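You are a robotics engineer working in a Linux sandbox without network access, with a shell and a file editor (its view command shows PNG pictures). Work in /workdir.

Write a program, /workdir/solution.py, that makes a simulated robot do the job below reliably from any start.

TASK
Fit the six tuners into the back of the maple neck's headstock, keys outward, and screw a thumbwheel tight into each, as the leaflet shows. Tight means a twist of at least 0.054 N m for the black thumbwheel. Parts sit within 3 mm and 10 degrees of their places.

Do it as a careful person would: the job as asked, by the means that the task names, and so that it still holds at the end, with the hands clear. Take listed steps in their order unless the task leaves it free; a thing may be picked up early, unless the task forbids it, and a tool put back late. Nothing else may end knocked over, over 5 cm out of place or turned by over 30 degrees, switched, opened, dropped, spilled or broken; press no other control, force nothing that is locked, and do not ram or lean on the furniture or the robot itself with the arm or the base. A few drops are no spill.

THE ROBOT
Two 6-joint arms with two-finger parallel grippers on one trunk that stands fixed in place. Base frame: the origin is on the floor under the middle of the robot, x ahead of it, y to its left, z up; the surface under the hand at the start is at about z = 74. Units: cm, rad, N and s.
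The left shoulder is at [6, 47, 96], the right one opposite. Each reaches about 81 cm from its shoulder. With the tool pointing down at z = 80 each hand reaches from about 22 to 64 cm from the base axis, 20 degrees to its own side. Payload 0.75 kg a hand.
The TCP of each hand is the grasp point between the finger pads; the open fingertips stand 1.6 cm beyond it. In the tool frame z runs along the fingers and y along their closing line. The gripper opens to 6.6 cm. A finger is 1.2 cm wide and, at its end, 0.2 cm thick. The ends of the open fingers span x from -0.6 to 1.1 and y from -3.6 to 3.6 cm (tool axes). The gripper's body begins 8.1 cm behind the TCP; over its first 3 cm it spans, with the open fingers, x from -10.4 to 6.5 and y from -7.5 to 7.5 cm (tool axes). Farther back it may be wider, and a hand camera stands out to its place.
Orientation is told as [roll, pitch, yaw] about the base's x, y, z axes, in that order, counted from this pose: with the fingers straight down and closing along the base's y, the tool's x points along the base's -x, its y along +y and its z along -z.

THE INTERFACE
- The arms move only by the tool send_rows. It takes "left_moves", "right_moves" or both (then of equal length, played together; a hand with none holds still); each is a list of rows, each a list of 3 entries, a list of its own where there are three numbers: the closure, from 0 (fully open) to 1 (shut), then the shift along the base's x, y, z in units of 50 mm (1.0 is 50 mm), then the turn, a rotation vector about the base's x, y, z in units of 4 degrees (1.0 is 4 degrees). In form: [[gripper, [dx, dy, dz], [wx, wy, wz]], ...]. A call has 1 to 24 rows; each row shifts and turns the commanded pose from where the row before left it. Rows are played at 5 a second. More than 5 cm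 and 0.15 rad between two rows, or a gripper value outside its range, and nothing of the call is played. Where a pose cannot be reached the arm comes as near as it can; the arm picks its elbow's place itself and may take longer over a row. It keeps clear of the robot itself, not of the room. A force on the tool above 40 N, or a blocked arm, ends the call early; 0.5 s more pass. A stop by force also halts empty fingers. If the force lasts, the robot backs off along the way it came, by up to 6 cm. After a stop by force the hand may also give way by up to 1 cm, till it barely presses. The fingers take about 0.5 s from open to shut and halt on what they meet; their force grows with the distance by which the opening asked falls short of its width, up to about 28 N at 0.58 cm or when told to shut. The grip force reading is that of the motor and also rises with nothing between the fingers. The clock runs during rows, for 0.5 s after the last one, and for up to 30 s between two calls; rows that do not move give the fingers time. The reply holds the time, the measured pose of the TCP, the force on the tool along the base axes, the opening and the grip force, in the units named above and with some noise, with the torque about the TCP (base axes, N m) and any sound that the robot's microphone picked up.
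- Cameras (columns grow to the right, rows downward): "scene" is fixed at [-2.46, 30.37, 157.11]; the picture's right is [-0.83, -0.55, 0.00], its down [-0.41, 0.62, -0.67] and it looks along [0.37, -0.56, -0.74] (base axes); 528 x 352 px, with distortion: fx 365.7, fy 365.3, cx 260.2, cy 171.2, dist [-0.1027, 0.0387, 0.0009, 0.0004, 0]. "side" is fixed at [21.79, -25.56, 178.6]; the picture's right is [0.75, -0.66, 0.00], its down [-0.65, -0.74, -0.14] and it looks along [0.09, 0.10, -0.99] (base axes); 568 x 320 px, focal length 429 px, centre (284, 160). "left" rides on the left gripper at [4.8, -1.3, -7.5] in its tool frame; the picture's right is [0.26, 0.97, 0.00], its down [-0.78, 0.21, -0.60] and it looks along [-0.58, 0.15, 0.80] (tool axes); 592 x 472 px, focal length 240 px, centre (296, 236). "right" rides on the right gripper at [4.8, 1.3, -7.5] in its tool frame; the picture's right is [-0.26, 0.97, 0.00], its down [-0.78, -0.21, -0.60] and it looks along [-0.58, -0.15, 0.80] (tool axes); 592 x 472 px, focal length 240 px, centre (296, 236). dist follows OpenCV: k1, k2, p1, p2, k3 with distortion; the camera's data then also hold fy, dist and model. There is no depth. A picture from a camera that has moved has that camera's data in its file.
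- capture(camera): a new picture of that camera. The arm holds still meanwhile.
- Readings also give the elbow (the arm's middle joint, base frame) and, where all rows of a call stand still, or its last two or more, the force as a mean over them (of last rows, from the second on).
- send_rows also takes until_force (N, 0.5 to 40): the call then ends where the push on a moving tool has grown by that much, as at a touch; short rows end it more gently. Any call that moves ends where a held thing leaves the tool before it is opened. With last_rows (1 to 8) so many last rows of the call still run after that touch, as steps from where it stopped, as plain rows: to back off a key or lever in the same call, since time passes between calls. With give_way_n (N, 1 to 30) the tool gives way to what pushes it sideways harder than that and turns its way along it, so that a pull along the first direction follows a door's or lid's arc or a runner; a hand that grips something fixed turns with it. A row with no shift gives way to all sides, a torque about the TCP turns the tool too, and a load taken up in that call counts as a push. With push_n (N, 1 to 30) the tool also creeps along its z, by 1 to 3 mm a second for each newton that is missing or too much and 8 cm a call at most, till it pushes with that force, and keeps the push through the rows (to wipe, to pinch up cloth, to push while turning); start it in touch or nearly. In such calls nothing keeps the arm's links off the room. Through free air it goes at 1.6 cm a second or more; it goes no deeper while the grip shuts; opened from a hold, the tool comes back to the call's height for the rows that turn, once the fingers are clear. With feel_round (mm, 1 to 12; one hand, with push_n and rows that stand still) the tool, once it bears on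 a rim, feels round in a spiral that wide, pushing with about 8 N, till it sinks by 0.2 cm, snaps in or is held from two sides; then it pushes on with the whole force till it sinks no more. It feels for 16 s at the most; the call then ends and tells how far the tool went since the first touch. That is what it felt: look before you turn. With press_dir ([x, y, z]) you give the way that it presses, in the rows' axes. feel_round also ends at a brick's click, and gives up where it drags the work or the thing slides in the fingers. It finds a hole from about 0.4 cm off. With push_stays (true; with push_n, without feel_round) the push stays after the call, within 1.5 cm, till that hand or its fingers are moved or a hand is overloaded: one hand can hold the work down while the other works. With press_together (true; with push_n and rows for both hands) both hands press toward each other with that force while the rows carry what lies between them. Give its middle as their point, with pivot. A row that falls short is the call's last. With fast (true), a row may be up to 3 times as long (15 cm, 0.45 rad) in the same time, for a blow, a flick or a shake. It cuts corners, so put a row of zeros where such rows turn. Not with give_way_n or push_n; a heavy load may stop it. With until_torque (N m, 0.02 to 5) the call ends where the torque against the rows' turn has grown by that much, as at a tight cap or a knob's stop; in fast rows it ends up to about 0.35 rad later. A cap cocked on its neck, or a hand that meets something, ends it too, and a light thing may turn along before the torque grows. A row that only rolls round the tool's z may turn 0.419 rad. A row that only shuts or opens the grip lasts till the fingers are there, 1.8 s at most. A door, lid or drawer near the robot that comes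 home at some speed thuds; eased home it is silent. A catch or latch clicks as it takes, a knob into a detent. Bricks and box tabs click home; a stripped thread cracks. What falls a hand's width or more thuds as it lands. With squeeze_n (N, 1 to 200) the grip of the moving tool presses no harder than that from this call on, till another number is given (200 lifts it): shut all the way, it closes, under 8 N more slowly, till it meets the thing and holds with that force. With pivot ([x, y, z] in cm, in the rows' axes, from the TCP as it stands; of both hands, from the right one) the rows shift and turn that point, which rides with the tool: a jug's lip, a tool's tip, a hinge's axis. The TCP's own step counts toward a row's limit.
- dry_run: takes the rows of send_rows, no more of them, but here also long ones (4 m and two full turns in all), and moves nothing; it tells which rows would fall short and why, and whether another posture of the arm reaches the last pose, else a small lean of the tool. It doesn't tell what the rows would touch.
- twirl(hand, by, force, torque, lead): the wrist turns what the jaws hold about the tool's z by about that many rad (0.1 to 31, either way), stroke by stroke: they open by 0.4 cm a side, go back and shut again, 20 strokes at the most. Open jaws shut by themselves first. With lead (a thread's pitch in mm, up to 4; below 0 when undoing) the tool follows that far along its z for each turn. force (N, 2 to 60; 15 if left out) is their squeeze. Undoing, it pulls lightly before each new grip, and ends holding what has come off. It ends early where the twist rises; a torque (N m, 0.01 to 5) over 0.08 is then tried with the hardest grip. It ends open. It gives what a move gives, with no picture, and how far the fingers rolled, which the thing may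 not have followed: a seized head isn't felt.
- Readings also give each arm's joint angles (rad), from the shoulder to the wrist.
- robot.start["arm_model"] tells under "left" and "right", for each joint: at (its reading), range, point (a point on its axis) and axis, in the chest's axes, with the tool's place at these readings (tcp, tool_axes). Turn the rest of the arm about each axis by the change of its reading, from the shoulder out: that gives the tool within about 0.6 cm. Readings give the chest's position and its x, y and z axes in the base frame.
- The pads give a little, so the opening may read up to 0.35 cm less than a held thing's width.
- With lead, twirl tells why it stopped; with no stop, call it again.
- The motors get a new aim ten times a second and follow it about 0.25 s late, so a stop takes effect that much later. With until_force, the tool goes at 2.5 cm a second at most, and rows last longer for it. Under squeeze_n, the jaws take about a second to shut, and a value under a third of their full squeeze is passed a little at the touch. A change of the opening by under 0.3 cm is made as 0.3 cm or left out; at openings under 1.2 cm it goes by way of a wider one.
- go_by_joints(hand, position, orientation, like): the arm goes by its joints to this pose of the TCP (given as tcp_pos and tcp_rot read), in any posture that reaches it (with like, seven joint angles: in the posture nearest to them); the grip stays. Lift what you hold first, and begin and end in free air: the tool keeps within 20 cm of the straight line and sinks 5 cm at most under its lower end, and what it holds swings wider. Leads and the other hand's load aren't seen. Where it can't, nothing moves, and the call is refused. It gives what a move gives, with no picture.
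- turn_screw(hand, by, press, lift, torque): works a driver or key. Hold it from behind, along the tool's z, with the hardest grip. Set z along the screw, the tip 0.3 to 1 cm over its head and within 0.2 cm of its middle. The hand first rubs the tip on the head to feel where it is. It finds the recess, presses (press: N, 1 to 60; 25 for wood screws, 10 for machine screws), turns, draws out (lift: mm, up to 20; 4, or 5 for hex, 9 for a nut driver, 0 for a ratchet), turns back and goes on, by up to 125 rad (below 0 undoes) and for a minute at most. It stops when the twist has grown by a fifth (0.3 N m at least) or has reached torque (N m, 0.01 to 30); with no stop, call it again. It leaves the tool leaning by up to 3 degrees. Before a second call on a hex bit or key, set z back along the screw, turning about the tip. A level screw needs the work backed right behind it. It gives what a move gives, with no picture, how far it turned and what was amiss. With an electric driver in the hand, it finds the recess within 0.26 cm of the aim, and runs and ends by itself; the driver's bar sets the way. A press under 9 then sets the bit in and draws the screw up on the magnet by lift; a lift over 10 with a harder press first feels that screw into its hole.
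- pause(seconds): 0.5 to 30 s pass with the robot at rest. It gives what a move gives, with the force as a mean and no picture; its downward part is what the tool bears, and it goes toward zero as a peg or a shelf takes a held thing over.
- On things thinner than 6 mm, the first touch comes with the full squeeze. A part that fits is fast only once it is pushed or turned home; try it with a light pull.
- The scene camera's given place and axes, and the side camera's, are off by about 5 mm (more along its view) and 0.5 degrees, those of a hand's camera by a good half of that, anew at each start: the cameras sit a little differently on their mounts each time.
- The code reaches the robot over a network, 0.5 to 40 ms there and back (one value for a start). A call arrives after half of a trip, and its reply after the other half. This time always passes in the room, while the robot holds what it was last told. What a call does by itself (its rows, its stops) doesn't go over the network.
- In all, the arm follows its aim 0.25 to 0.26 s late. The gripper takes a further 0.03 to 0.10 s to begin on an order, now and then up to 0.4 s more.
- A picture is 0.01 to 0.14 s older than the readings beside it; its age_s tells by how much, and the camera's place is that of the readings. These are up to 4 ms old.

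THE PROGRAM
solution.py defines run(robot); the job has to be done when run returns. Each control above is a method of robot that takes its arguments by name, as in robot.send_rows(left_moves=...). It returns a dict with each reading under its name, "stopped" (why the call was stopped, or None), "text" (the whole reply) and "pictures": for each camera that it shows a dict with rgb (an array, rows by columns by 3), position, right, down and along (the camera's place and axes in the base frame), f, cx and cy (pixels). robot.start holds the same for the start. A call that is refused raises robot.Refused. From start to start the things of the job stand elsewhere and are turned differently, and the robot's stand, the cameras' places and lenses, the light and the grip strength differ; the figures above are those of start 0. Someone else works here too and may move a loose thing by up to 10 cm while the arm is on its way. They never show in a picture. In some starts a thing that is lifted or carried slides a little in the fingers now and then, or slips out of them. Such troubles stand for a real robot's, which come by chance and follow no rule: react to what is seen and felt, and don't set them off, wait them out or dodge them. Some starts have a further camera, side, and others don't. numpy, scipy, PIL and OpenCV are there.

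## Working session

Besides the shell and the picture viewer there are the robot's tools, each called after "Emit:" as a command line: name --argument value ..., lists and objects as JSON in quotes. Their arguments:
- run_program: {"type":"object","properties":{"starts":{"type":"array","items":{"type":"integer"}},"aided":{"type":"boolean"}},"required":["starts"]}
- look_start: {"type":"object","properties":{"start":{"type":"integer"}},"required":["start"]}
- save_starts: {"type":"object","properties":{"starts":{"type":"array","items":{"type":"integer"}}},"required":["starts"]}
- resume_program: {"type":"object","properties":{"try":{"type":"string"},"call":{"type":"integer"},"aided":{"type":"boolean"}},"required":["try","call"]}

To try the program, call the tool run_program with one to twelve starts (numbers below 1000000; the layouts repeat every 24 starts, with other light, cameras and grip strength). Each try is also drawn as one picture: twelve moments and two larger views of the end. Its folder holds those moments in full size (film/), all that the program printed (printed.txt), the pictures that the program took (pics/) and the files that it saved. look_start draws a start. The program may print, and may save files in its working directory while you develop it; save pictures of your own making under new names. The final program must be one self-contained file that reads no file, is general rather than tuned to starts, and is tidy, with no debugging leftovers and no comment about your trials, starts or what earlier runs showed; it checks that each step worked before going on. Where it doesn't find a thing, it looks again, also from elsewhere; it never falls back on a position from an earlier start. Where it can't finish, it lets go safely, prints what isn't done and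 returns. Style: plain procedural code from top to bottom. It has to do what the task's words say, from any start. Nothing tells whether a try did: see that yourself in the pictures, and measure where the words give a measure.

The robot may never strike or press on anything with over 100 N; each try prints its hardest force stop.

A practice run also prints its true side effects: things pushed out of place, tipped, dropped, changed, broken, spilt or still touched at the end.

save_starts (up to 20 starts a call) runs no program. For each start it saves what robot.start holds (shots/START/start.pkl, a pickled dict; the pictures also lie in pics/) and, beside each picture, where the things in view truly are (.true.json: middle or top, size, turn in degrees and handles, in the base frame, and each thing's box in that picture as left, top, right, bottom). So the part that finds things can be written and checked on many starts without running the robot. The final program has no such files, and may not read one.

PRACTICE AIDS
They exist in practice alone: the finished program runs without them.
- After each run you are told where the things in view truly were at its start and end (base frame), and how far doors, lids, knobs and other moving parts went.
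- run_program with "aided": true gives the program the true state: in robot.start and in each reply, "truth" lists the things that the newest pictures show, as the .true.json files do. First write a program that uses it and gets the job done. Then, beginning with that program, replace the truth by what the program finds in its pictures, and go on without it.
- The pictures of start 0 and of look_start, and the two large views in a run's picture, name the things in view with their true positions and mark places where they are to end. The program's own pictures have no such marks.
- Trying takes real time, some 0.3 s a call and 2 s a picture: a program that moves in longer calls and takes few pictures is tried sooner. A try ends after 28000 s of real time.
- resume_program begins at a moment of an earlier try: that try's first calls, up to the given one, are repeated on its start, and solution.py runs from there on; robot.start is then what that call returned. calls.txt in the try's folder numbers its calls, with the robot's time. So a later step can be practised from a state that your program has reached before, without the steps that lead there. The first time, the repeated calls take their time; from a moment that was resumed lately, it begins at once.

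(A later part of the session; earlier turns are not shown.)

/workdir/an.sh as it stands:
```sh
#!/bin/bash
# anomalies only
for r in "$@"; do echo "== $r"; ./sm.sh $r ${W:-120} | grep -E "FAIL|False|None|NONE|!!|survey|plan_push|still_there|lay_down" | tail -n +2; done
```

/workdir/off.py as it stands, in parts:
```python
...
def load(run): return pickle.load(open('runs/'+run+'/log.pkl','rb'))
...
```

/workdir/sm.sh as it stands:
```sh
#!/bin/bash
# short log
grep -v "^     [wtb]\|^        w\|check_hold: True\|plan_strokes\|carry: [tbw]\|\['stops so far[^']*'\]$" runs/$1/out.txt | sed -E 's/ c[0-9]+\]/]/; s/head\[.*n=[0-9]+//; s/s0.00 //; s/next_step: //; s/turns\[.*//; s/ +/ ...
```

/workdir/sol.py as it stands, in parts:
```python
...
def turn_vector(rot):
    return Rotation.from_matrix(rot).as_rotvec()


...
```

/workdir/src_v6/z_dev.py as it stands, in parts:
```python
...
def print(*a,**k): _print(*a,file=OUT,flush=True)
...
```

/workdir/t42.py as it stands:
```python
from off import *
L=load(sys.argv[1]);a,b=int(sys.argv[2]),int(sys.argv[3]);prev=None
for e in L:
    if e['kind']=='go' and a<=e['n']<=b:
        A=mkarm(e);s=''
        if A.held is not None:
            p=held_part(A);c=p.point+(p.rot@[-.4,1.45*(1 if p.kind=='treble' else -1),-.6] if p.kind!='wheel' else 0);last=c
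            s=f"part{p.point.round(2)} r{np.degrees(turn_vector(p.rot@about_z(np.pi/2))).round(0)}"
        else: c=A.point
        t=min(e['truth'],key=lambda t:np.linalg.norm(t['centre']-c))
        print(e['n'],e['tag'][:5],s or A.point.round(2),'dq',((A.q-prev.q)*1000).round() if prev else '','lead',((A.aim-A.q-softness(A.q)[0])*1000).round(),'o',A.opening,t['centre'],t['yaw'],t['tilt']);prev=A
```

```bash
cd /workdir; ls runs | grep ^045; W=170 ./an.sh 045_start177 045_start178 045_start180 045_start175 | cut -c1-190 | head -120
```

```text
045_start170
045_start173
045_start175
045_start177
045_start178
045_start179
045_start180
045_start182
045_start183
045_start188
== 045_start177
   !! 735 stroke 1462.4 ['stopped in row 24 (right hand): the force on the tool passed its limit at 40 N (the readings are from after the stop); 
   [740 1469s] stroke: FAILED
   !! 752 stroke 1494.5 ['stopped in row 24 (right hand): the force on the tool passed its limit at 40 N (the readings are from after the stop); 
   [756 1500s] stroke: FAILED
   !! 767 stroke 1523.3 ['stopped in row 19 (right hand): the force on the tool passed its limit at 40 N (the readings are from after the stop); 
   [772 1529s] stroke: FAILED
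   !! 784 stroke 1552.7 ['stopped in row 20 (right hand): the force on the tool passed its limit at 40 N (the readings are from after the stop); 
   [789 1560s] stroke: FAILED
   !! 801 stroke 1583.9 ['stopped in row 24 (right hand): the force on the tool passed its limit at 40 N (the readings are from after the stop); 
   [807 1591s] stroke: FAILED
   !! 818 stroke 1614.9 ['stopped in row 22 (right hand): the force on the tool passed its limit at 40 N (the readings are from after the stop); 
   [825 1624s] stroke: FAILED
   !! 836 stroke 1646.2 ['stopped in row 19 (right hand): the force on the tool passed its limit at 40 N (the readings are from after the stop); 
   [841 1652s] stroke: FAILED
   !! 852 stroke 1675.0 ['stopped in row 20 (right hand): the force on the tool passed its limit at 40 N (the readings are from after the stop); 
   [857 1681s] stroke: FAILED
   !! 870 stroke 1705.1 ['stopped in row 20 (right hand): the force on the tool passed its limit at 40 N (the readings are from after the stop); 
   [875 1711s] stroke: FAILED
== 045_start178
   [73 107s] move_to: FAILED off[-0.15 -0.07 -0.53]
   [73 107s] insert: False off[-0.15 -0.08 2.42] t[56.92 -1.12 81.02] y-90 t0 |true[ 0.11 0.08 -0.01] y-91 t0
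   [167 278s] lay_down: t[ 29.55 -40.85 75.59] y-173 t90 s1.00 |true[ 0.06 0.06 -0.07] y-170 t90 => 011000
   !! 203 press_down 347.7 ['the right tool went since the first touch: [0.4, 0.23, -0.12]', 'stopped in row 10 (right hand): the force on the tool passed its limit at 40 N 
   [324 550s] lay_down: b[ 30.52 -42.66 75.24] y-129 t90 s1.00 |true[ 0.07 -0.02 0.21] y-127 t90 => 111011
   [376 637s] inspect: None n=5
   [412 679s] survey: [[36.7, -6.0, 77.2], [38.5, -27.3, 75.6]] => 111111
   [441 724s] insert: False off[0.13 0.36 0.51] w[57.05 -0.37 80.81] y-130 t1 |true[0.02 0.03 0.09] y75 t3
   !! 573 stroke 978.2 ['stopped in row 20 (right hand): the force on the tool passed its limit at 40 N (the readings are from after the stop); 
   [578 985s] stroke: FAILED
   !! 605 stroke 1039.7 ['stopped in row 17 (right hand): the force on the tool passed its limit at 40 N (the readings are from after the stop); 
   [609 1045s] stroke: FAILED
   !! 777 stroke 1408.0 ['stopped in row 21 (right hand): the force on the tool passed its limit at 40 N (the readings are from after the stop); 
   [782 1415s] stroke: FAILED
   [791 1432s] move_to: FAILED off[0.4 0.17 0.94]
   [792 1434s] stroke: FAILED
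   !! 802 stroke 1455.5 ['stopped in row 23 (right hand): the force on the tool passed its limit at 40 N (the readings are from after the stop); 
   [807 1462s] stroke: FAILED
   !! 829 stroke 1505.8 ['stopped in row 17 (right hand): the force on the tool passed its limit at 40 N (the readings are from after the stop); 
   [833 1512s] stroke: FAILED
   !! 859 stroke 1559.2 ['stopped in row 18 (right hand): the force on the tool passed its limit at 40 N (the readings are from after the stop); 
   [865 1568s] stroke: FAILED
   !! 878 stroke 1591.5 ['stopped in row 18 (right hand): the force on the tool passed its limit at 40 N (the readings are from after the stop); 
   [883 1599s] stroke: FAILED
   !! 900 stroke 1638.0 ['stopped in row 23 (right hand): the force on the tool passed its limit at 40 N (the readings are from after the stop); 
   [906 1646s] stroke: FAILED
   !! 917 stroke 1668.5 ['stopped in row 21 (right hand): the force on the tool passed its limit at 40 N (the readings are from after the stop); 
   [922 1675s] stroke: FAILED
   [978 1776s] insert: False off[0.14 0.1 0.31] w[57.13 -8.28 80.61] y-140 t1 |true[-0.06 -0.06 0.09] y-153 t0
   [985 1783s] insert: False off[ 0. -0.05 0.5 ] w[57.01 -8.41 80.8 ] y-140 t1 |true[-0.13 -0.03 0.1 ] y-153 t6
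   [997 1796s] insert: False off[ 0.07 -0.09 0.45] w[57.07 -8.41 80.75] y-140 t1 |true[-0.1 -0.13 0.15] y-153 t10
   !! 1189 stroke 2193.7 ['stopped in row 21 (right hand): the force on the tool passed its limit at 40 N (the readings are from after the stop); 
   [1198 2204s] stroke: FAILED
   [1243 2294s] move_to: FAILED off[-0.14 -0.18 -0.99]
   [1244 2295s] stroke: FAILED
   !! 1289 stroke 2380.8 ['stopped in row 18 (right hand): the force on the tool passed its limit at 40 N (the readings are from after the stop); 
   !! 1294 stroke 2386.3 ['stopped in row 2 (right hand): the force on the tool passed its limit at 40 N (the readings are from after the stop); 
   [1294 2386s] move_to: FAILED off[ 0.07 -0.65 -0.25]
   [1295 2388s] stroke: FAILED
   [1340 2474s] move_to: FAILED off[0.42 0.25 0.97]
   [1341 2476s] stroke: FAILED
   [1425 2625s] insert: False off[0.41 0.24 0.43] w[52.02 -4.01 80.73] y-160 t1 |true[-0.05 -0.03 0.17] y-36 t4
   !! 1543 stroke 2855.6 ['stopped in row 2 (right hand): the force on the tool passed its limit at 40 N (the readings are from after the stop); 
   !! 1546 stroke 2859.1 ['stopped in row 5 (right hand): the force on the tool passed its limit at 40 N (the readings are from after the stop); 
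   [1546 2859s] move_to: FAILED off[-0.34 -0.7 -0.29]
   [1547 2861s] stroke: FAILED
   [1555 2872s] review: 4 None => 333103
   [1569 2896s] move_to: FAILED off[-0.23 -0.19 -1.3 ]
   [1569 2896s] insert: False off[-0.24 -0.19 1.64] b[51.39 -4.4 80.24] y-90 t1 |true[0.04 0.08 0.05] y-91 t2
   !! 1648 stroke 3058.6 ['stopped in row 24 (right hand): the force on the tool passed its limit at 40 N (the readings are from after the stop); 
   !! 1651 stroke 3062.1 ['stopped in row 5 (right hand): the force on the tool passed its limit at 40 N (the readings are from after the stop); 
   [1651 3062s] move_to: FAILED off[-0.25 -0.6 -0.25]
   [1652 3064s] stroke: FAILED
   [1660 3074s] review: 4 None => 333103
   !! 1717 stroke 3189.1 ['stopped in row 3 (right hand): the force on the tool passed its limit at 40 N (the readings are from after the stop); 
   !! 1720 stroke 3192.5 ['stopped in row 5 (right hand): the force on the tool passed its limit at 40 N (the readings are from after the stop); 
   [1720 3192s] move_to: FAILED off[-0.3 -0.7 -0.06]
   [1721 3194s] stroke: FAILED
   [1729 3205s] review: 4 None => 333103
   [1763 3246s] move_to: FAILED off[ 0.35 -0.32 0.22]
   [1772 3258s] review: 4 None => 333103
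== 045_start180
   [143 259s] lay_down: t[ 29.6 -41.01 75.37] y131 t90 s1.00 |true[-0.12 0.27 0.12] y129 t90 => 011000
   [232 447s] lay_down: b[ 30.22 -43.65 75.55] y-114 t90 s1.00 |true[-0.09 0.26 -0.12] y-115 t90 => 111001
   [289 548s] lay_down: b[ 29.65 -43.71 75.2 ] y-132 t90 s1.00 |true[-0.19 0.19 0.26] y-129 t90 => 111011
   [404 764s] stroke: FAILED
   [519 999s] stroke: FAILED
   !! 945 stroke 1847.0 ['stopped in row 22 (right hand): the force on the tool passed its limit at 40 N (the readings are from after the stop); 
   !! 948 stroke 1850.4 ['stopped in row 5 (right hand): the force on the tool passed its limit at 40 N (the readings are from after the stop); 
   [948 1850s] move_to: FAILED off[-0.28 -0.66 -0.25]
   [949 1852s] stroke: FAILED
   [957 1861s] review: 5 None => 333110
   [979 1898s] review: 5 None => 333110
   [1015 1942s] survey: [[35.8, -5.4, 77.2], [37.5, -26.7, 75.6]] => 333110
   [1042 1996s] lay_down: b[ 36.96 -40.75 75.56] y-5 t85 s1.00 |true[-0.16 0.6 0.32] y94 t111 => 333110
   [1084 2052s] survey: [[35.8, -5.4, 77.2], [37.3, -26.4, 75.6]] => 333110
   [1107 2102s] lay_down: b[ 36.6 -40.45 75.49] y26 t88 s1.00 |true[-0.59 0.64 0.39] y106 t111 => 333110
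   [1131 2144s] lay_down: b[ 43.21 -39.55 75.45] y4 t90 s1.00 |true[-0.12 0.72 0.43] y76 t111 => 333110
== 045_start175
   !! 109 press_down 188.6 ['the right tool went since the first touch: [-0.13, -0.06, -0.01]', 'stopped in row 10 (right hand): the force on the tool passed its limit at 40
   !! 171 carry 305.7 ['stopped in row 12 (right hand): the held thing left the tool; 
   [172 306s] check_hold: False open0.0 at[ 0.89 -1.67 0.17] hold[-1.04 -1.34 0.85] z[-0.72 0.29 -0.62] b[ 63.05 -12.84 87.96] y-108 t21 |true[ 2.28 1.57 -6.98] y153 t90
   [172 306s] carry: None h37 l61 s-18
   [210 346s] survey: [[48.7, -6.5, 77.2], [48.0, -27.0, 75.6]]
   [216 364s] review: 5 None => 111000
   [271 472s] lay_down: b[ 40.33 -17.33 75.55] y-125 t91 s1.00 |true[-0.05 0.06 -0.13] y-130 t90 => 111001
   [352 610s] survey: [[48.9, -6.4, 77.2], [47.9, -26.9, 75.6]] => 111011
   [389 658s] survey: [[48.9, -6.4, 77.2], [47.7, -26.9, 75.6]] => 111011
   [425 708s] survey: [[48.9, -6.7, 77.2], [47.9, -27.2, 75.6]] => 111011
   [461 756s] survey: [[48.9, -6.4, 77.2], [47.9, -26.9, 75.6]] => 111011
   [498 804s] survey: [[48.9, -6.4, 77.2], [47.7, -26.9, 75.6]] => 111011
   [534 854s] survey: [[48.9, -6.4, 77.2], [48.2, -27.2, 75.6]] => 111011
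   [540 868s] inspect: None n=6 => 111011
   [577 909s] survey: [[48.9, -6.4, 77.2], [47.9, -26.9, 75.6]] => 111011
```

```bash
cd /workdir; cat off.py; cat > t90.py <<'E'
from off import *
import os
# stroke table: per stroke state at grip / end
def table(r,a=0,b=99999):
    L=[e for e in load(r) if e['kind']=='go']
    for k in range(2,len(L)-1):
        p,x,y=L[k-2:k+1]
        if y['tag']!='stroke' or x['tag']!='stroke' or not a<=y['n']<=b: continue
        A,B,P=[SimpleNamespace(**e['arm']) for e in(x,y,p)]
        if A.opening<2 and P.opening>2:
            def w(e):
                T=[t for t in e['truth'] if t['name'].startswith('black')]
                return min(T,key=lambda t:np.linalg.norm(np.array(t['centre'])-A.point))
            def n(e): return [t['centre'][:2] for t in e['truth'] if 'neck' in t['name']][:1]
            f=lambda e:np.round(e['rd']['right_contact_force']).astype(int)
            m=lambda e:np.round(e['rd']['right_moment'],2)
            print(y['n'],'pre',(P.point-w(p)['centre']).round(1),f(p),'grip',A.opening,f(x),w(x)['centre'],'| end',(B.point-A.point).round(1),'%4.0f'%np.degrees(turn_vector(B.rot@A.rot.T)[2]),B.opening,f(y),m(y),w(y)['centre'],w(y)['tilt'],'yaw',w(x)['yaw'],w(y)['yaw'],n(y),'STOP' if y['text'] else '')
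table(sys.argv[1],*map(int,sys.argv[2:]))
E
python3 t90.py 045_start177 620 880
```

```text
import pickle,sys,copy,time
from sol import *
import sol
np.set_printoptions(precision=3,suppress=True,linewidth=200)
def load(run): return pickle.load(open('runs/'+run+'/log.pkl','rb'))
def mkarm(e): return SimpleNamespace(**copy.deepcopy(e['arm']))
def mkview(e,arm=None):
    if e['pic']['rgb'].ndim<3: e=dict(e,pic=dict(e['pic'],rgb=cv2.imdecode(e['pic']['rgb'],1)))
    if arm is None: arm=mkarm(e)
    v=SimpleNamespace(**copy.deepcopy(e['view']));v.rgb=cv2.GaussianBlur(e['pic']['rgb'].astype(np.float32),(0,0),0.6);v.tone=np.log(v.rgb+25);v.corners=None;v.raw=e['pic']['rgb'];v.truth=e['truth'];v.tag=e['tag']
    if arm is not None: place_view(arm,v)
    return v
def pics(L,*tags): return [e for e in L if e['kind']=='pic' and (not tags or e['tag'].startswith(tags))]
def grid(ims,cols,f='v/a.png'):
    h=max(i.shape[0] for i in ims);w=max(i.shape[1] for i in ims)
    M=np.zeros(((len(ims)+cols-1)//cols*h,cols*w,3),np.uint8)
    for k,i in enumerate(ims): M[k//cols*h:k//cols*h+i.shape[0],k%cols*w:k%cols*w+i.shape[1]]=i
    cv2.imwrite(f,M)
def bgr(v,gam=1): return np.ascontiguousarray((255*(v.raw[:,:,::-1]/255.)**gam).astype(np.uint8))
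def label(im,t): cv2.putText(im,str(t),(3,14),0,0.5,(0,255,255),1);return im
def crop(v,centre,items=(),half=45,sc=4,gam=.7,pts=()):
    cen=project(v,np.array(centre,float)).round().astype(int)
    im=cv2.getRectSubPix(bgr(v,gam),(2*half+1,2*half+1),(float(cen[0]),float(cen[1])))
    im=cv2.resize(im,None,fx=sc,fy=sc,interpolation=cv2.INTER_CUBIC)
    for X in items:
        P=(project(v,X)-cen+half+.5)*sc-.5
        cv2.polylines(im,[np.int32(cv2.convexHull(np.float32(P))*8)],True,(0,0,255),1,cv2.LINE_AA,3)
    for X in pts:
        for p in ((project(v,X)-cen+half+.5)*sc-.5).reshape(-1,2): cv2.circle(im,tuple(int(a) for a in p.round()),1,(0,0,255),-1)
    return im

def calibrated(L):
    P=pics(L,'head','find');arm=mkarm(P[-1]);arm.reading=None
    V=[mkview(e,arm) for e in P];obs=[(v,camera_over_headstock(v)) for v in V]
    nr=sol.note_reading;sol.note_reading=lambda *a:0
    head=calibrate(arm,[o for o in obs if o[1] is not None]);sol.note_reading=nr
    return arm,head
def cached(run):
    import os
    L=load(run);f=f'runs/{run}/cal.pkl'
    if not os.path.exists(f): pickle.dump(calibrated(L),open(f,'wb'))
    return (L,)+pickle.load(open(f,'rb'))
625 pre [0.4 0.  0.4] [ 4  3 -1] grip 1.79 [2 2 0] [57.2, -8.6, 80.3] | end [ 0.   0.  -0.3]  -95 1.79 [-11 -15   2] [ 0.23 -0.19  0.19] [57.1, -8.6, 80.3] 1 yaw 130.0 37.0 [[54.3, -28.8]] 
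633 pre [0.3 0.1 0.3] [-4 -2  0] grip 1.79 [-3  0  0] [57.2, -8.6, 80.3] | end [ 0.1 -0.1 -0.3]  -95 1.79 [-2 -4  4] [ 0.14 -0.21  0.24] [57.1, -8.5, 80.2] 0 yaw 38.0 -59.0 [[54.3, -28.8]] 
641 pre [0.3 0.  0.5] [-13  -6  -3] grip 1.82 [11  7  0] [57.3, -8.6, 80.3] | end [-0.1 -0.1 -0.5]  -95 1.79 [6 8 7] [-0.3   0.21 -0.23] [57.1, -8.5, 80.2] 0 yaw -56.0 -157.0 [[54.3, -28.8]] 
649 pre [0.3 0.  0.3] [16  8  0] grip 1.79 [ 4  2 -1] [57.2, -8.6, 80.2] | end [-0.1  0.  -0.2]  -95 1.79 [-6 -6  5] [ 0.17 -0.21  0.31] [57.1, -8.5, 80.2] 0 yaw -157.0 108.0 [[54.3, -28.8]] 
657 pre [0.4 0.1 0.5] [ 0  1 -1] grip 1.79 [-2  0  1] [57.2, -8.6, 80.2] | end [ 0.1 -0.1 -0.4]  -95 1.79 [10  8  4] [-0.26  0.12 -0.22] [57.1, -8.5, 80.2] 0 yaw 109.0 18.0 [[54.3, -28.8]] 
668 pre [0.3 0.1 0.3] [ 6  3 -1] grip 1.79 [-9 -4 -1] [57.1, -8.6, 80.3] | end [ 0.1 -0.1 -0.2]  -95 1.79 [-6 -8  3] [ 0.22 -0.23  0.29] [57.1, -8.5, 80.1] 0 yaw 19.0 -83.0 [[54.3, -28.8]] 
676 pre [ 0.3 -0.   0.6] [-15  -7  -1] grip 1.79 [-4 -2  0] [57.2, -8.6, 80.3] | end [-0.4  0.1 -0.5]  -95 1.79 [-8 -5  6] [-0.16  0.31 -0.09] [57.1, -8.5, 80.2] 1 yaw -80.0 -140.0 [[54.3, -28.8]] 
684 pre [ 0.4 -0.   0.3] [16  8 -2] grip 1.79 [6 4 0] [57.1, -8.5, 80.1] | end [-0.3  0.1  0. ]  -95 1.79 [-18 -18   6] [ 0.16 -0.09  0.3 ] [57.1, -8.5, 80.1] 1 yaw -139.0 146.0 [[54.3, -28.8]] 
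692 pre [0.3 0.1 0.6] [-15  -8  -1] grip 1.79 [-2  0  0] [57.2, -8.5, 80.1] | end [ 0.1 -0.2 -0.4]  -95 1.79 [4 2 3] [-0.08  0.03 -0.03] [57.1, -8.5, 80.1] 0 yaw 147.0 45.0 [[54.3, -28.8]] 
702 pre [ 0.2 -0.   0.3] [15  9  0] grip 1.79 [-7 -2  0] [57.1, -8.5, 80.1] | end [-0.3  0.2 -0.1]  -95 1.79 [-7 -4  7] [-0.04  0.11  0.03] [57.1, -8.5, 80.1] 1 yaw 45.0 -30.0 [[54.3, -28.8]] 
720 pre [0.4 0.2 0.6] [ 9  4 -1] grip 1.79 [14  6  1] [57.1, -8.5, 80.1] | end [ 0.1 -0.2 -0.4]  -95 1.79 [7 9 7] [-0.31  0.25 -0.19] [57.1, -8.5, 80.1] 0 yaw -30.0 -114.0 [[54.3, -28.8]] 
728 pre [0.3 0.  0.4] [11  5 -1] grip 1.79 [-13  -5   0] [57.0, -8.5, 80.1] | end [-0.   0.  -0.1]  -95 1.79 [6 8 7] [-0.24  0.32 -0.09] [57.1, -8.5, 80.1] 1 yaw -113.0 154.0 [[54.3, -28.8]] 
735 pre [0.4 0.1 0.6] [11  6 -1] grip 1.79 [9 4 0] [57.1, -8.5, 80.1] | end [-0.6  0.1 -0.3]  -89 1.75 [ 7 11  5] [-0.25  0.22 -0.24] [57.1, -8.4, 80.1] 2 yaw 155.0 132.0 [[54.3, -28.8]] STOP
752 pre [0.3 0.1 0.6] [-11  -6  -2] grip 1.79 [-4 -1  0] [57.1, -8.6, 80.0] | end [-0.7  0.1 -0.4]  -93 1.75 [-4 -4  3] [ 0.29 -0.09  0.42] [57.1, -8.5, 80.0] 1 yaw 135.0 125.0 [[54.3, -28.8]] STOP
767 pre [0.3 0.1 0.5] [16  7  0] grip 1.79 [-4 -2  1] [57.1, -8.5, 80.0] | end [-0.4 -0.2 -0.5]  -61 1.75 [4 5 5] [-0.3   0.3  -0.11] [57.1, -8.5, 80.1] 1 yaw 129.0 128.0 [[54.3, -28.8]] STOP
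784 pre [ 0.4 -0.   0.5] [11  6 -1] grip 1.79 [-5 -2  0] [57.2, -8.5, 80.1] | end [-0.5 -0.1 -0.6]  -66 1.79 [5 6 4] [-0.25  0.23 -0.09] [57.1, -8.5, 80.1] 1 yaw 130.0 128.0 [[54.3, -28.8]] STOP
801 pre [0.3 0.1 0.5] [-2 -1 -2] grip 1.79 [12  4  0] [57.1, -8.5, 80.1] | end [-0.6 -0.  -0.4]  -93 1.75 [-2 -1  4] [ 0.26 -0.04  0.46] [57.1, -8.5, 80.1] 1 yaw 128.0 125.0 [[54.3, -28.8]] STOP
818 pre [0.3 0.2 0.7] [-16  -7  -1] grip 1.79 [-15  -8   0] [57.2, -8.5, 80.1] | end [-0.5 -0.  -0.6]  -75 1.79 [5 7 5] [-0.29  0.21 -0.12] [57.1, -8.4, 80.1] 2 yaw 131.0 129.0 [[54.3, -28.8]] STOP
836 pre [0.4 0.1 0.5] [10  5 -1] grip 1.79 [10  4  0] [57.2, -8.5, 80.1] | end [-0.4 -0.2 -0.5]  -61 1.79 [2 3 5] [-0.28  0.29 -0.07] [57.1, -8.5, 80.0] 1 yaw 130.0 128.0 [[54.3, -28.8]] STOP
852 pre [0.2 0.1 0.4] [ 5  3 -1] grip 1.79 [-11  -4   0] [57.1, -8.5, 80.1] | end [-0.3 -0.1 -0.2]  -62 1.79 [3 5 6] [-0.31  0.31 -0.08] [57.1, -8.5, 80.1] 1 yaw 129.0 128.0 [[54.3, -28.8]] STOP
870 pre [0.2 0.1 0.3] [-1 -2 -4] grip 1.79 [12  4  0] [57.1, -8.5, 80.1] | end [-0.3 -0.2 -0.5]  -64 1.79 [6 6 6] [-0.33  0.23 -0.08] [57.1, -8.5, 80.0] 1 yaw 129.0 128.0 [[54.3, -28.8]] STOP
```

```bash
cd /workdir; python3 t90.py 045_start180 850 950 | cut -c1-200; python3 t42.py 045_start180 941 952 | cut -c1-220; python3 t90.py 045_start178 530 610 | cut -c1-200
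```

```text
856 pre [-1.   0.4  0.3] [ 4  3 -4] grip 1.78 [ 7  5 -1] [57.1, -8.4, 80.1] | end [ 0.1 -0.  -0.2]  -95 1.78 [ -8 -10   4] [ 0.13 -0.3   0.21] [57.1, -8.4, 80.1] 0 yaw 77.0 -15.0 [[54.3, -28.7]] 
864 pre [-1.   0.4  0.3] [-12  -6  -1] grip 1.78 [-12  -6  -1] [57.1, -8.4, 80.1] | end [-0.4  0.2 -0.3]  -95 1.78 [-11  -8   7] [-0.04  0.19 -0.01] [57.1, -8.3, 80.1] 2 yaw -13.0 -82.0 [[54.3, -28.7]
872 pre [-1.   0.3  0.3] [-12  -6  -1] grip 1.81 [-9 -5  0] [57.1, -8.4, 80.1] | end [-0.1  0.1 -0.1]  -95 1.78 [-2 -2  6] [-0.03  0.15  0.  ] [57.1, -8.4, 80.1] 0 yaw -79.0 -170.0 [[54.3, -28.6]] 
880 pre [-0.9  0.4  0.3] [14  9 -1] grip 1.78 [6 4 0] [57.1, -8.4, 80.1] | end [-0.   0.1 -0.2]  -95 1.78 [1 5 5] [-0.24  0.23 -0.06] [57.1, -8.4, 80.0] 0 yaw -168.0 121.0 [[54.3, -28.6]] 
888 pre [-0.9  0.4  0.6] [ 0 -1 -1] grip 1.78 [-13  -7   0] [57.1, -8.4, 80.1] | end [-0.6  0.2 -0.6]  -95 1.76 [-11  -7  10] [-0.06  0.12  0.25] [57.1, -8.3, 80.1] 1 yaw 124.0 120.0 [[54.3, -28.6]] 
938 pre [-1.   0.5  0.3] [7 4 0] grip 1.78 [-4 -3  0] [51.8, -0.4, 80.3] | end [ 0.1 -0.1 -0.2] -100 1.78 [ 7 13  5] [-0.38  0.15 -0.28] [51.7, -0.4, 80.3] 0 yaw -72.0 -171.0 [[54.3, -28.6]] 
945 pre [-0.8  0.5  0.4] [-11  -8   0] grip 1.81 [-18 -14   0] [51.9, -0.3, 80.6] | end [-0.6 -0.3 -0.8]  -79 1.76 [1 8 3] [-0.61  0.09 -0.05] [51.7, -0.4, 80.3] 1 yaw -166.0 156.0 [] STOP
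942 strok [50.69 -0.04 81.37] dq  lead [-2. -4. -7. -0.  6.  1.] o 2.89 [51.7, -0.4, 80.3] -171.0 0
943 strok [50.89  0.06 80.68] dq [ -0.  14.  -1.   9. -18. -20.] lead [-1.  2. -5.  3.  1.  3.] o 2.89 [51.7, -0.4, 80.3] -171.0 0
944 strok [50.95  0.14 81.  ] dq [  0.   1. -14.  -5.  11.   8.] lead [-2.  1.  9.  9. -9. -5.] o 1.81 [51.9, -0.3, 80.6] -166.0 4
945 strok [50.3  -0.2  80.24] dq [  324.  -141.   318. -1494.  -335.  2517.] lead [ 0.  0. -0.  0.  0.  0.] o 1.76 [51.7, -0.4, 80.3] 156.0 1
946 strok [50.29 -0.21 80.23] dq [-1. -0. -0.  4.  0. -7.] lead [ 1.  0.  0. -4. -0.  7.] o 1.76 [51.7, -0.5, 80.3] 156.0 1
947 strok [50.46 -0.63 80.27] dq [-5. -6. 10. -6.  1. -2.] lead [ 5.  6. -9.  2. -1.  9.] o 2.7 [51.7, -0.4, 80.3] 156.0 1
948 strok [50.5 -0.6 80.3] dq [  0.  12. -34.  37.  35. -67.] lead [ 0.  0. -0.  0.  0.  0.] o 2.75 [51.7, -0.4, 80.2] 155.0 0
949 strok [50.51 -0.82 81.82] dq [ -5. -33.   5.  36.  19. -29.] lead [  5.  -2. -12.  -4.  13. -13.] o 2.83 [51.8, -0.6, 81.7] 155.0 6
950 revie [50.33 -0.82 82.38] dq [ -0. -13.  -0.  24.  11. -15.] lead [ 5. -5. -7. -6.  9. -9.] o 2.83 [51.6, -0.6, 82.2] 153.0 6
952 revie [51.38 -1.82 84.63] dq [ -62.  116. -396.  335.  405.  -97.] lead [-1.  4. -0. -3.  2.  6.] o 6.59 [51.5, 0.7, 81.1] 107.0 19
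532 pre [-0.3 -0.1  0.6] [13  8 -2] grip 1.78 [10  5  0] [57.0, -0.6, 80.2] | end [-0.1  0.2 -0.2]  -80 1.78 [ -8 -12   3] [ 0.23 -0.27  0.29] [57.1, -0.6, 80.1] 0 yaw -172.0 107.0 [[54.3, -28.8]] 
539 pre [-0.1 -0.2  0.6] [12  8 -1] grip 1.78 [0 2 1] [57.0, -0.6, 80.2] | end [-0.   0.2 -0.3]  -80 1.78 [-18 -24   4] [ 0.25 -0.18  0.3 ] [57.1, -0.5, 80.1] 0 yaw 107.0 31.0 [[54.3, -28.8]] 
550 pre [-0.2 -0.2  0.5] [-2 -2  0] grip 1.78 [6 3 0] [57.0, -0.5, 80.1] | end [ 0.1  0.1 -0.2]  -80 1.78 [-18 -24   5] [ 0.17 -0.18  0.25] [57.1, -0.5, 80.1] 1 yaw 32.0 -49.0 [[54.3, -28.8]] 
573 pre [0.  0.  0.3] [ 2  1 -1] grip 1.78 [-7 -6  0] [57.2, -0.5, 80.1] | end [-0.5  0.1 -0.3]  -69 1.78 [ 5 12  3] [-0.3   0.1  -0.19] [57.2, -0.4, 80.1] 2 yaw -49.0 -86.0 [[54.3, -28.8]] STOP
591 pre [-0.  -0.1  0.3] [ 3  0 -1] grip 1.79 [2 1 0] [57.1, -0.5, 80.1] | end [-0.1  0.1 -0.1]  -80 1.79 [-20 -24   6] [ 0.23 -0.11  0.3 ] [57.1, -0.5, 80.1] 0 yaw -81.0 -146.0 [[54.3, -28.8]] 
598 pre [ 0.  -0.1  0.4] [-2  1 -3] grip 1.78 [0 1 1] [57.1, -0.5, 80.1] | end [ 0.  -0.1 -0.1]  -81 1.78 [-12 -18   4] [ 0.21 -0.28  0.31] [57.1, -0.6, 80.1] 0 yaw -146.0 133.0 [[54.3, -28.8]] 
605 pre [0.2 0.1 0.4] [14  9 -2] grip 1.79 [-2  0  1] [57.2, -0.5, 80.1] | end [-0.2 -0.1 -0. ]  -52 1.78 [1 4 3] [-0.29  0.36 -0.09] [57.2, -0.5, 80.1] 1 yaw 134.0 102.0 [[54.3, -28.8]] STOP
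```

```bash
cd /workdir; diff src_v5/h_work.py src/h_work.py | head -120; cat src/d_parts.py | head -70
```

```text
15c15,16
<     for x, z, pivot in [(0, 0, 0)] + [(x, z, pivot) for x in (-0.4, 0, 0.4) for z in (0, 0.4) for pivot in (-0.3, 0, 0.3)]:
---
>     slips = [(x, z, pivot) for x in (-0.4, 0, 0.4) for z in (0, 0.4) for pivot in (-0.3, 0, 0.3)]
>     for x, z, pivot in [(0, 0, 0)] + slips:
17c18,19
<         guess = new_part(part.kind, arm.point + arm.rot @ [x, 0, z] + swing @ (part.point - arm.point), swing @ part.rot)
---
>         point = arm.point + arm.rot @ [x, 0, z] + swing @ (part.point - arm.point)
>         guess = new_part(part.kind, point, swing @ part.rot)
120a123,127
> def pressing_way(arm):
>     """Down and a little inward, since the soft arm yields outward."""
>     return unit(about_z(np.radians(bearing(arm, arm.point))) @ [-PRESS_SLANT, 0, -1])
> 
> 
122,124c129
<     """Press down and a little inward, since the soft arm yields outward."""
<     inward = about_z(np.radians(bearing(arm, arm.point))) @ [-PRESS_SLANT, 0, -1]
<     play(arm, [arm.aim] * rows, press_dir=unit(inward).tolist(), **options)
---
>     play(arm, [arm.aim] * rows, press_dir=pressing_way(arm).tolist(), **options)
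136c141
<         return np.linalg.norm((arm.point - point)[:2]) < 0.5 and -0.4 < (arm.point - point)[2] < 0.25
---
>         return np.linalg.norm((arm.point - point)[:2]) < 0.5 and -0.4 < (arm.point - point)[2] < 0.17
218c223,224
<         if travel(arm, start + 3 * UP, rot, 0) and move_to(arm, start, rot, 0.15, 0.2) and glide(arm, start + way, rot, 0.3):
---
>         ready = travel(arm, start + 3 * UP, rot, 0) and move_to(arm, start, rot, 0.15, 0.2)
>         if ready and glide(arm, start + way, rot, 0.3):
245c251,252
<     if travel(arm, points[best] + 2 * UP, rots[best], 0) and move_to(arm, points[best] + 0.4 * UP, rots[best], 0.15, 0.2):
---
>     point, rot = points[best], rots[best]
>     if travel(arm, point + 2 * UP, rot, 0) and move_to(arm, point + 0.4 * UP, rot, 0.15, 0.2):
249a257,266
> def twist_home(arm, bench, tuner, seat):
>     """Push a tuner round in its hole, toward where its pin drops in."""
>     push = plan_twist(arm, bench, tuner, seat)
>     if push:
>         points, rot = push
>         if travel(arm, points[0] + 2 * UP, rot, 0) and all(move_to(arm, point, rot, 0.1, 0.2) for point in points):
>             glide(arm, points[-3], rot)
>         rise(arm, 2)
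> 
> 
251c268
<     """Deal with a part that hangs askew in a hole or lies over it: press it home, or take it anew, or push it off."""
---
>     """Deal with a part that hangs askew in a hole or lies over it: take it anew, help it home, or push it off."""
252a270
>     hangs, twist = part.kind == seat.kind and part.rot[2, 2] > 0.9, turn_vector(seat.rot @ part.rot.T)[2]
254,255c272
<     nearly = part.kind == seat.kind and angle_between(part.rot, seat.rot) < 0.22
<     if plan and not (nearly and bench.setbacks % 2):
---
>     if plan and not (hangs and (bench.setbacks % 3 != 1 or plan[1].width == CORNER_WIDTH)):
258c275,277
<     elif part.kind == seat.kind and part.rot[2, 2] > 0.9:
---
>     elif hangs and abs(twist) > (0.2 if bench.setbacks % 2 else 0.08):
>         twist_home(arm, bench, part, seat)
>     elif hangs:
289c308
<     """Turn a thumbwheel clockwise once through the headings, pressing a little, and swing back over it.
---
>     """Turn a thumbwheel clockwise once through the headings, and swing back over it.
290a310
>     The hand presses meanwhile, which keeps the tuner's pin in its hole.
300,301c320,321
<             before = arm.rot
<             poses = [turning_pose(middle - 0.8 * UP, hold, heading) for heading in headings[1:]]
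---
>             before, pressed = arm.rot, middle + STROKE_PRESS * pressing_way(arm)
>             poses = [turning_pose(pressed, hold, heading) for heading in np.r_[headings[0], headings]]
303a324
>             ease(arm)
350c371,372
<     in_the_way = [part for part in bench.loose if overlap(part, tuner_seat(bench, hole)) and part.point[2] > FACE_Z - 0.5]
---
>     seat = tuner_seat(bench, hole)
>     in_the_way = [part for part in bench.loose if overlap(part, seat) and part.point[2] > FACE_Z - 0.5]


# ---------------------------------------------------------------- the parts' shapes

def cone(*rings, middle=(0, 0)):
    """Corner points of a round piece along z, from pairs of radius and height."""
    angles = np.linspace(0, 2 * np.pi, 24, endpoint=False)
    return np.vstack([np.c_[middle[0] + r * np.cos(angles), middle[1] + r * np.sin(angles), np.full(24, z)]
                      for r, z in rings])


def rounded_box(low, high, radius):
    ways = np.array([way for way in np.ndindex(5, 5, 5) if way != (2, 2, 2)]) - 2.0
    ways = ways[(ways != 0).all(1) | (np.abs(ways).max(1) == 2)]
    corners = [np.where(ways + tie > 0, np.subtract(high, radius), np.add(low, radius))
               for tie in np.array(list(np.ndindex(2, 2, 2))) - 0.5]
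    return np.unique(np.vstack([corner + radius * unit(ways) for corner in corners]), axis=0)


def tuner_pieces(side):
    """Key, drum, gear box, collar, shaft, bushing, post and pin. The origin is the middle of the
    face that rests on the wood; z points to the dome, and y to the key on the treble side."""
    pieces = [rounded_box([-1.84, 2.3, 0.13], [-0.02, 3.9, 0.83], 0.32),
              cone((0.94, 0), (0.94, 1.02), (0.37, 1.4)),
              rounded_box([-1.32, -0.72, 0], [-0.6, 1.45, 0.92], 0.1),
              cone((0.37, 1.45), (0.37, 1.7), middle=(-0.93, 0.48))[:, [0, 2, 1]],
              cone((0.19, 1.7), (0.19, 2.3), middle=(-0.93, 0.48))[:, [0, 2, 1]],
              cone((0.47, 0), (0.47, -0.87)),
              cone((0.26, 0), (0.26, -2.55)),
              cone((0.12, 0), (0.12, -0.37), middle=(-1.03, 0.82))]
    return [piece * [1, side, 1] for piece in pieces]


PIECES = {"treble": tuner_pieces(1), "bass": tuner_pieces(-1),
          "wheel": [cone((0.93, 0.14), (0.93, 0.75), (0.85, 0.8)), cone((0.19, 0.14), (0.19, -0.8))]}
# The directions of their own that point upward when parts lie loose.
TUNER_RESTS = [(0.987, 0.163, 0), (0.92, 0.115, 0.39), (-0.965, -0.26, 0), (-0.93, -0.28, 0.25),
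               (0.07, -0.13, -0.99), (0.5, 0.045, -0.865), (-0.49, -0.21, -0.84), (0.35, 0.935, 0),
               (0, -0.63, 0.78)]
# Height and tilt of a tuner that hangs in a hole on its pin or its bushing.
TUNER_HUNG = [(0.55, 0.3), (0.9, 0)]
# Where and which way a fingertip can push a tuner round in its hole: on its key, shaft or gear box.
TWIST_PUSHES = np.array([[(-0.02, 3.1, 0.5), (-1, 0, 0)], [(-1.84, 3.1, 0.5), (1, 0, 0)],
                         [(-0.74, 1.9, 0.5), (-1, 0, 0)], [(-1.32, 1.2, 0.5), (1, 0, 0)],
                         [(-0.95, -0.72, 0.5), (0, 1, 0)]])
RESTS = {"treble": TUNER_RESTS, "bass": TUNER_RESTS, "wheel": [(0, 0, 1), (1, 0, 0), (0.76, 0, 0.65), (0, 0, -1)]}
STOPOVER_RESTS = {"treble": TUNER_RESTS[0:3:2], "bass": TUNER_RESTS[0:3:2], "wheel": RESTS["wheel"][1:3]}


def new_part(kind, point, rot, sunk=False, score=0.0):
    """A part at a pose; a sunk one has its post or stem hidden in a hole."""
    return SimpleNamespace(kind=kind, point=np.array(point, float), rot=rot, sunk=sunk, score=score, hole=None)


def shown_pieces(part):
    return PIECES[part.kind][:(1 if part.kind == "wheel" else 5) if part.sunk else None]


def middle_of(part):
    return part.point + part.rot @ [0, 0, 0.45]


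def resting(kind, up, level):
    """A part that lies on a level with this direction of its own upward."""
    up = unit(np.multiply(up, [1, -1 if kind == "bass" else 1, 1.0]))
    rot = Rotation.align_vectors([UP], [up])[0].as_matrix()
    return new_part(kind, [0, 0, level - (np.vstack(PIECES[kind]) @ up).min()], rot)


def across(along):
```

```bash
cd /workdir; cat > t91.py <<'E'
import pickle,numpy as np
np.set_printoptions(precision=2,suppress=True,linewidth=200)
rows=pickle.load(open('strokes.pkl','rb'))
R=np.vstack([r for _,r in rows]);print(len(R))
dz=R[:,1]-R[:,0];lift=R[:,5]-R[:,4]
for lo,hi in((-1,-.1),(-.1,0),(0,.1),(.1,.2),(.2,.3),(.3,.4),(.4,1)):
    m=(dz>=lo)&(dz<hi)
    if m.any(): print(lo,hi,m.sum(),'lift at grip',np.bincount(np.clip(np.round(lift[m]*10),0,6).astype(int),minlength=7),'end lift',np.bincount(np.clip(np.round((R[m,6]-R[m,7])*10),0,6).astype(int),minlength=7),'stroke dz %.2f'%np.mean(R[m,2]-R[m,1]))
for r,X in rows:
    for x in X:
        if x[6]-x[7]>.25 or x[6]>80.55 or x[8:12].max()>6: print(r,int(x[20]),'hand',x[:4],'wheel',x[4:8],'tilt',x[8:12],'lean %.0f'%x[21],x[18:20])
E
python3 t91.py | cut -c1-200 | head -60
```

```text
2507
-1 -0.1 208 lift at grip [151  56   0   1   0   0   0] end lift [124  68  14   2   0   0   0] stroke dz 0.00
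-0.1 0 655 lift at grip [498 152   5   0   0   0   0] end lift [348 246  51   7   3   0   0] stroke dz -0.05
0 0.1 1142 lift at grip [716 405  21   0   0   0   0] end lift [646 422  64  10   0   0   0] stroke dz -0.07
0.1 0.2 290 lift at grip [107 131  47   5   0   0   0] end lift [165 103  16   5   1   0   0] stroke dz -0.12
0.2 0.3 141 lift at grip [33 56 38 13  1  0  0] end lift [85 46  9  1  0  0  0] stroke dz -0.18
0.3 0.4 47 lift at grip [ 8 19 10  8  2  0  0] end lift [28 17  2  0  0  0  0] stroke dz -0.21
0.4 1 24 lift at grip [6 2 3 6 2 4 1] end lift [16  6  0  1  1  0  0] stroke dz -0.34
031_start101 456 hand [80.58 80.66 80.84 80.87] wheel [80.2 80.2 80.4 80.2] tilt [0. 1. 9. 0.] lean 45 [58.56 -1.04]
031_start101 495 hand [80.8  80.76 80.89 80.84] wheel [80.1 80.1 80.2 80.1] tilt [0. 1. 7. 0.] lean 45 [58.53 -1.07]
031_start101 509 hand [80.47 80.68 80.73 80.72] wheel [80.1 80.2 80.3 80.3] tilt [0. 0. 9. 8.] lean 44 [58.65 -0.99]
031_start101 518 hand [80.46 80.59 80.62 80.75] wheel [80.3 80.1 80.1 80. ] tilt [7. 0. 3. 0.] lean 45 [58.63 -0.87]
031_start101 659 hand [80.49 80.56 80.69 80.71] wheel [80.2 80.2 80.3 80.2] tilt [0. 1. 7. 0.] lean 45 [58.56 -4.89]
031_start101 854 hand [80.56 80.59 80.66 80.68] wheel [80.1 80.1 80.2 80. ] tilt [0. 2. 7. 0.] lean 35 [58.69 -8.7 ]
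031_start102 696 hand [80.64 80.38 80.54 80.56] wheel [80.1 80.2 80.4 80.1] tilt [0. 0. 0. 0.] lean 30 [56.17 -8.23]
031_start102 894 hand [80.73 80.68 80.66 80.65] wheel [80.1 80.1 80.2 80.1] tilt [0. 2. 7. 0.] lean 35 [51.13 -0.27]
031_start107 538 hand [80.38 80.43 80.55 80.56] wheel [80.2 80.2 80.3 80.1] tilt [0. 2. 7. 0.] lean 40 [57.37 -4.98]
031_start107 820 hand [80.45 80.46 80.73 80.71] wheel [80.2 80.3 80.5 80.2] tilt [0. 2. 2. 0.] lean 40 [51.81 -0.8 ]
031_start111 332 hand [80.42 80.59 80.69 80.65] wheel [80.3 80.4 80.5 80.2] tilt [0. 1. 3. 0.] lean 45 [57.64 -1.09]
031_start111 388 hand [80.59 80.76 80.76 80.78] wheel [80.1 80.3 80.4 80.1] tilt [0. 1. 1. 0.] lean 45 [57.68 -1.  ]
031_start119 669 hand [80.36 80.34 80.64 80.63] wheel [80.3 80.3 80.6 80.3] tilt [0. 1. 3. 0.] lean 30 [56.65 -8.68]
031_start119 915 hand [80.47 80.47 80.61 80.6 ] wheel [80.1 80.1 80.3 80. ] tilt [0. 2. 4. 0.] lean 35 [51.31 -0.56]
033_start100 443 hand [80.68 80.66 80.53 80.58] wheel [80.  80.1 80.1 80. ] tilt [0. 7. 1. 0.] lean 45 [57.09 -0.82]
033_start103 499 hand [80.49 80.67 80.8  81.  ] wheel [80.2 80.3 80.5 80.2] tilt [0. 0. 1. 0.] lean 60 [66.8  -1.04]
033_start103 511 hand [80.78 80.77 81.09 81.17] wheel [80.2 80.2 80.5 80.2] tilt [0. 0. 0. 0.] lean 61 [66.96 -0.93]
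033_start103 595 hand [80.51 80.67 80.83 80.96] wheel [80.1 80.2 80.4 80.1] tilt [0. 1. 1. 0.] lean 61 [66.93 -1.01]
033_start103 961 hand [80.5  80.45 80.78 80.8 ] wheel [80.1 80.1 80.5 80.1] tilt [0. 0. 1. 0.] lean 55 [66.88 -4.89]
033_start103 1341 hand [80.43 80.58 80.85 80.85] wheel [80.2 80.3 80.5 80.2] tilt [0. 1. 2. 0.] lean 50 [61.34 -0.77]
033_start103 1394 hand [80.56 81.07 80.81 81.17] wheel [80.1 80.6 80.4 80.1] tilt [0. 1. 1. 0.] lean 50 [61.47 -0.85]
033_start103 1557 hand [80.35 80.35 80.53 80.68] wheel [80.2 80.2 80.4 80.1] tilt [0. 1. 1. 0.] lean 45 [61.46 -4.82]
033_start108 947 hand [80.5  80.5  80.76 80.75] wheel [80.2 80.2 80.5 80.2] tilt [0. 1. 5. 0.] lean 35 [50.44 -0.17]
033_start110 664 hand [80.5  80.59 80.75 80.62] wheel [80.1 80.2 80.4 80.1] tilt [0. 1. 4. 0.] lean 45 [57.78 -0.8 ]
033_start110 1127 hand [80.54 80.57 80.54 80.54] wheel [80.2 80.2 80.2 80.1] tilt [0. 1. 7. 0.] lean 40 [52.51 -0.31]
033_start113 904 hand [80.39 80.37 80.47 80.49] wheel [80.2 80.2 80.4 80.1] tilt [0. 2. 1. 0.] lean 40 [51.77  0.45]
033_start113 909 hand [80.73 80.71 80.82 80.83] wheel [80.1 80.1 80.4 80.1] tilt [0. 0. 1. 0.] lean 40 [51.87  0.61]
033_start114 394 hand [80.46 80.57 80.78 80.83] wheel [80.1 80.2 80.5 80.1] tilt [0. 2. 5. 0.] lean 45 [56.36 -0.73]
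033_start116 954 hand [80.35 80.4  80.53 80.72] wheel [80.3 80.3 80.5 80.2] tilt [0. 1. 4. 0.] lean 40 [51.66 -0.16]
033_start116 990 hand [80.56 80.71 80.7  80.65] wheel [80.1 80.2 80.2 80.1] tilt [0. 0. 7. 0.] lean 40 [51.78 -0.02]
033_start116 996 hand [80.55 80.58 80.57 80.52] wheel [80.1 80.2 80.2 80.1] tilt [0. 0. 9. 0.] lean 40 [51.77 -0.07]
033_start116 1318 hand [80.58 80.63 80.56 80.53] wheel [80.2 80.3 80.3 80.2] tilt [0. 0. 7. 0.] lean 20 [51.66 -8.01]
037_start121 420 hand [80.38 80.4  80.6  80.59] wheel [80.1 80.2 80.4 80.1] tilt [0. 2. 2. 0.] lean 45 [56.95 -0.71]
037_start123 394 hand [80.71 80.91 80.94 80.92] wheel [80.1 80.1 80.2 80.1] tilt [0. 1. 7. 0.] lean 45 [57.18 -0.57]
037_start133 435 hand [80.68 81.09 80.63 80.64] wheel [80.  80.5 80.4 80. ] tilt [0. 5. 1. 0.] lean 45 [57.23 -0.24]
037_start133 934 hand [80.7  80.64 80.28 80.27] wheel [80.  80.1 80.  80. ] tilt [0. 7. 0. 0.] lean 40 [51.68  0.13]
037_start136 742 hand [80.31 80.36 80.54 80.52] wheel [80.2 80.2 80.4 80.1] tilt [0. 1. 0. 0.] lean 30 [56.9  -8.61]
037_start136 867 hand [80.7  80.72 80.7  80.67] wheel [80.2 80.3 80.3 80.2] tilt [0. 2. 7. 0.] lean 40 [51.79 -0.52]
037_start139 1063 hand [80.61 80.62 80.79 80.85] wheel [80.  80.1 80.3 80. ] tilt [ 0.  5. 10.  0.] lean 15 [51.98 -8.92]
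037_start142 321 hand [80.58 80.65 80.61 80.77] wheel [80.2 80.3 80.4 80.4] tilt [0. 4. 7. 7.] lean 45 [56.59 -0.47]
037_start142 330 hand [80.64 80.67 80.72 80.71] wheel [80.2 80.2 80.3 80.2] tilt [0. 2. 8. 0.] lean 45 [56.67 -0.37]
037_start142 348 hand [80.53 80.74 80.72 80.79] wheel [80.1 80.3 80.4 80.1] tilt [0. 2. 2. 0.] lean 45 [56.61 -0.46]
037_start142 380 hand [80.59 80.44 80.53 80.59] wheel [80.1 80.1 80.3 80.1] tilt [0. 2. 9. 0.] lean 45 [56.65 -0.23]
037_start142 506 hand [80.57 80.54 80.79 80.84] wheel [80.2 80.2 80.4 80.1] tilt [0. 1. 1. 0.] lean 40 [56.68 -4.2 ]
037_start142 672 hand [80.52 80.53 80.7  80.71] wheel [80.2 80.2 80.4 80.1] tilt [0. 1. 1. 0.] lean 30 [56.78 -8.07]
040_start144 817 hand [80.72 80.76 80.69 80.85] wheel [80.2 80.3 80.3 80.2] tilt [0. 2. 7. 0.] lean 40 [51.52 -0.21]
040_start144 877 hand [80.5  80.72 80.66 80.74] wheel [80.1 80.1 80.2 80. ] tilt [ 0.  0. 11.  0.] lean 40 [51.5  -0.09]
040_start145 1103 hand [80.38 80.27 80.46 80.61] wheel [80.3 80.3 80.5 80.2] tilt [0. 0. 2. 0.] lean 20 [51.58 -7.95]
040_start149 534 hand [80.64 80.69 80.8  80.77] wheel [80.1 80.2 80.3 80.1] tilt [0. 0. 7. 0.] lean 45 [58.3  -0.07]
040_start149 542 hand [80.65 80.63 80.81 80.79] wheel [80.1 80.1 80.3 80.3] tilt [0. 1. 9. 8.] lean 45 [58.28 -0.12]
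040_start149 549 hand [80.7  80.68 80.72 80.81] wheel [80.3 80.1 80.2 80.1] tilt [7. 2. 3. 0.] lean 45 [58.26  0.02]
040_start149 1156 hand [80.56 80.61 80.53 80.5 ] wheel [80.2 80.2 80.3 80.2] tilt [0. 0. 7. 0.] lean 30 [52.96 -3.71]
```

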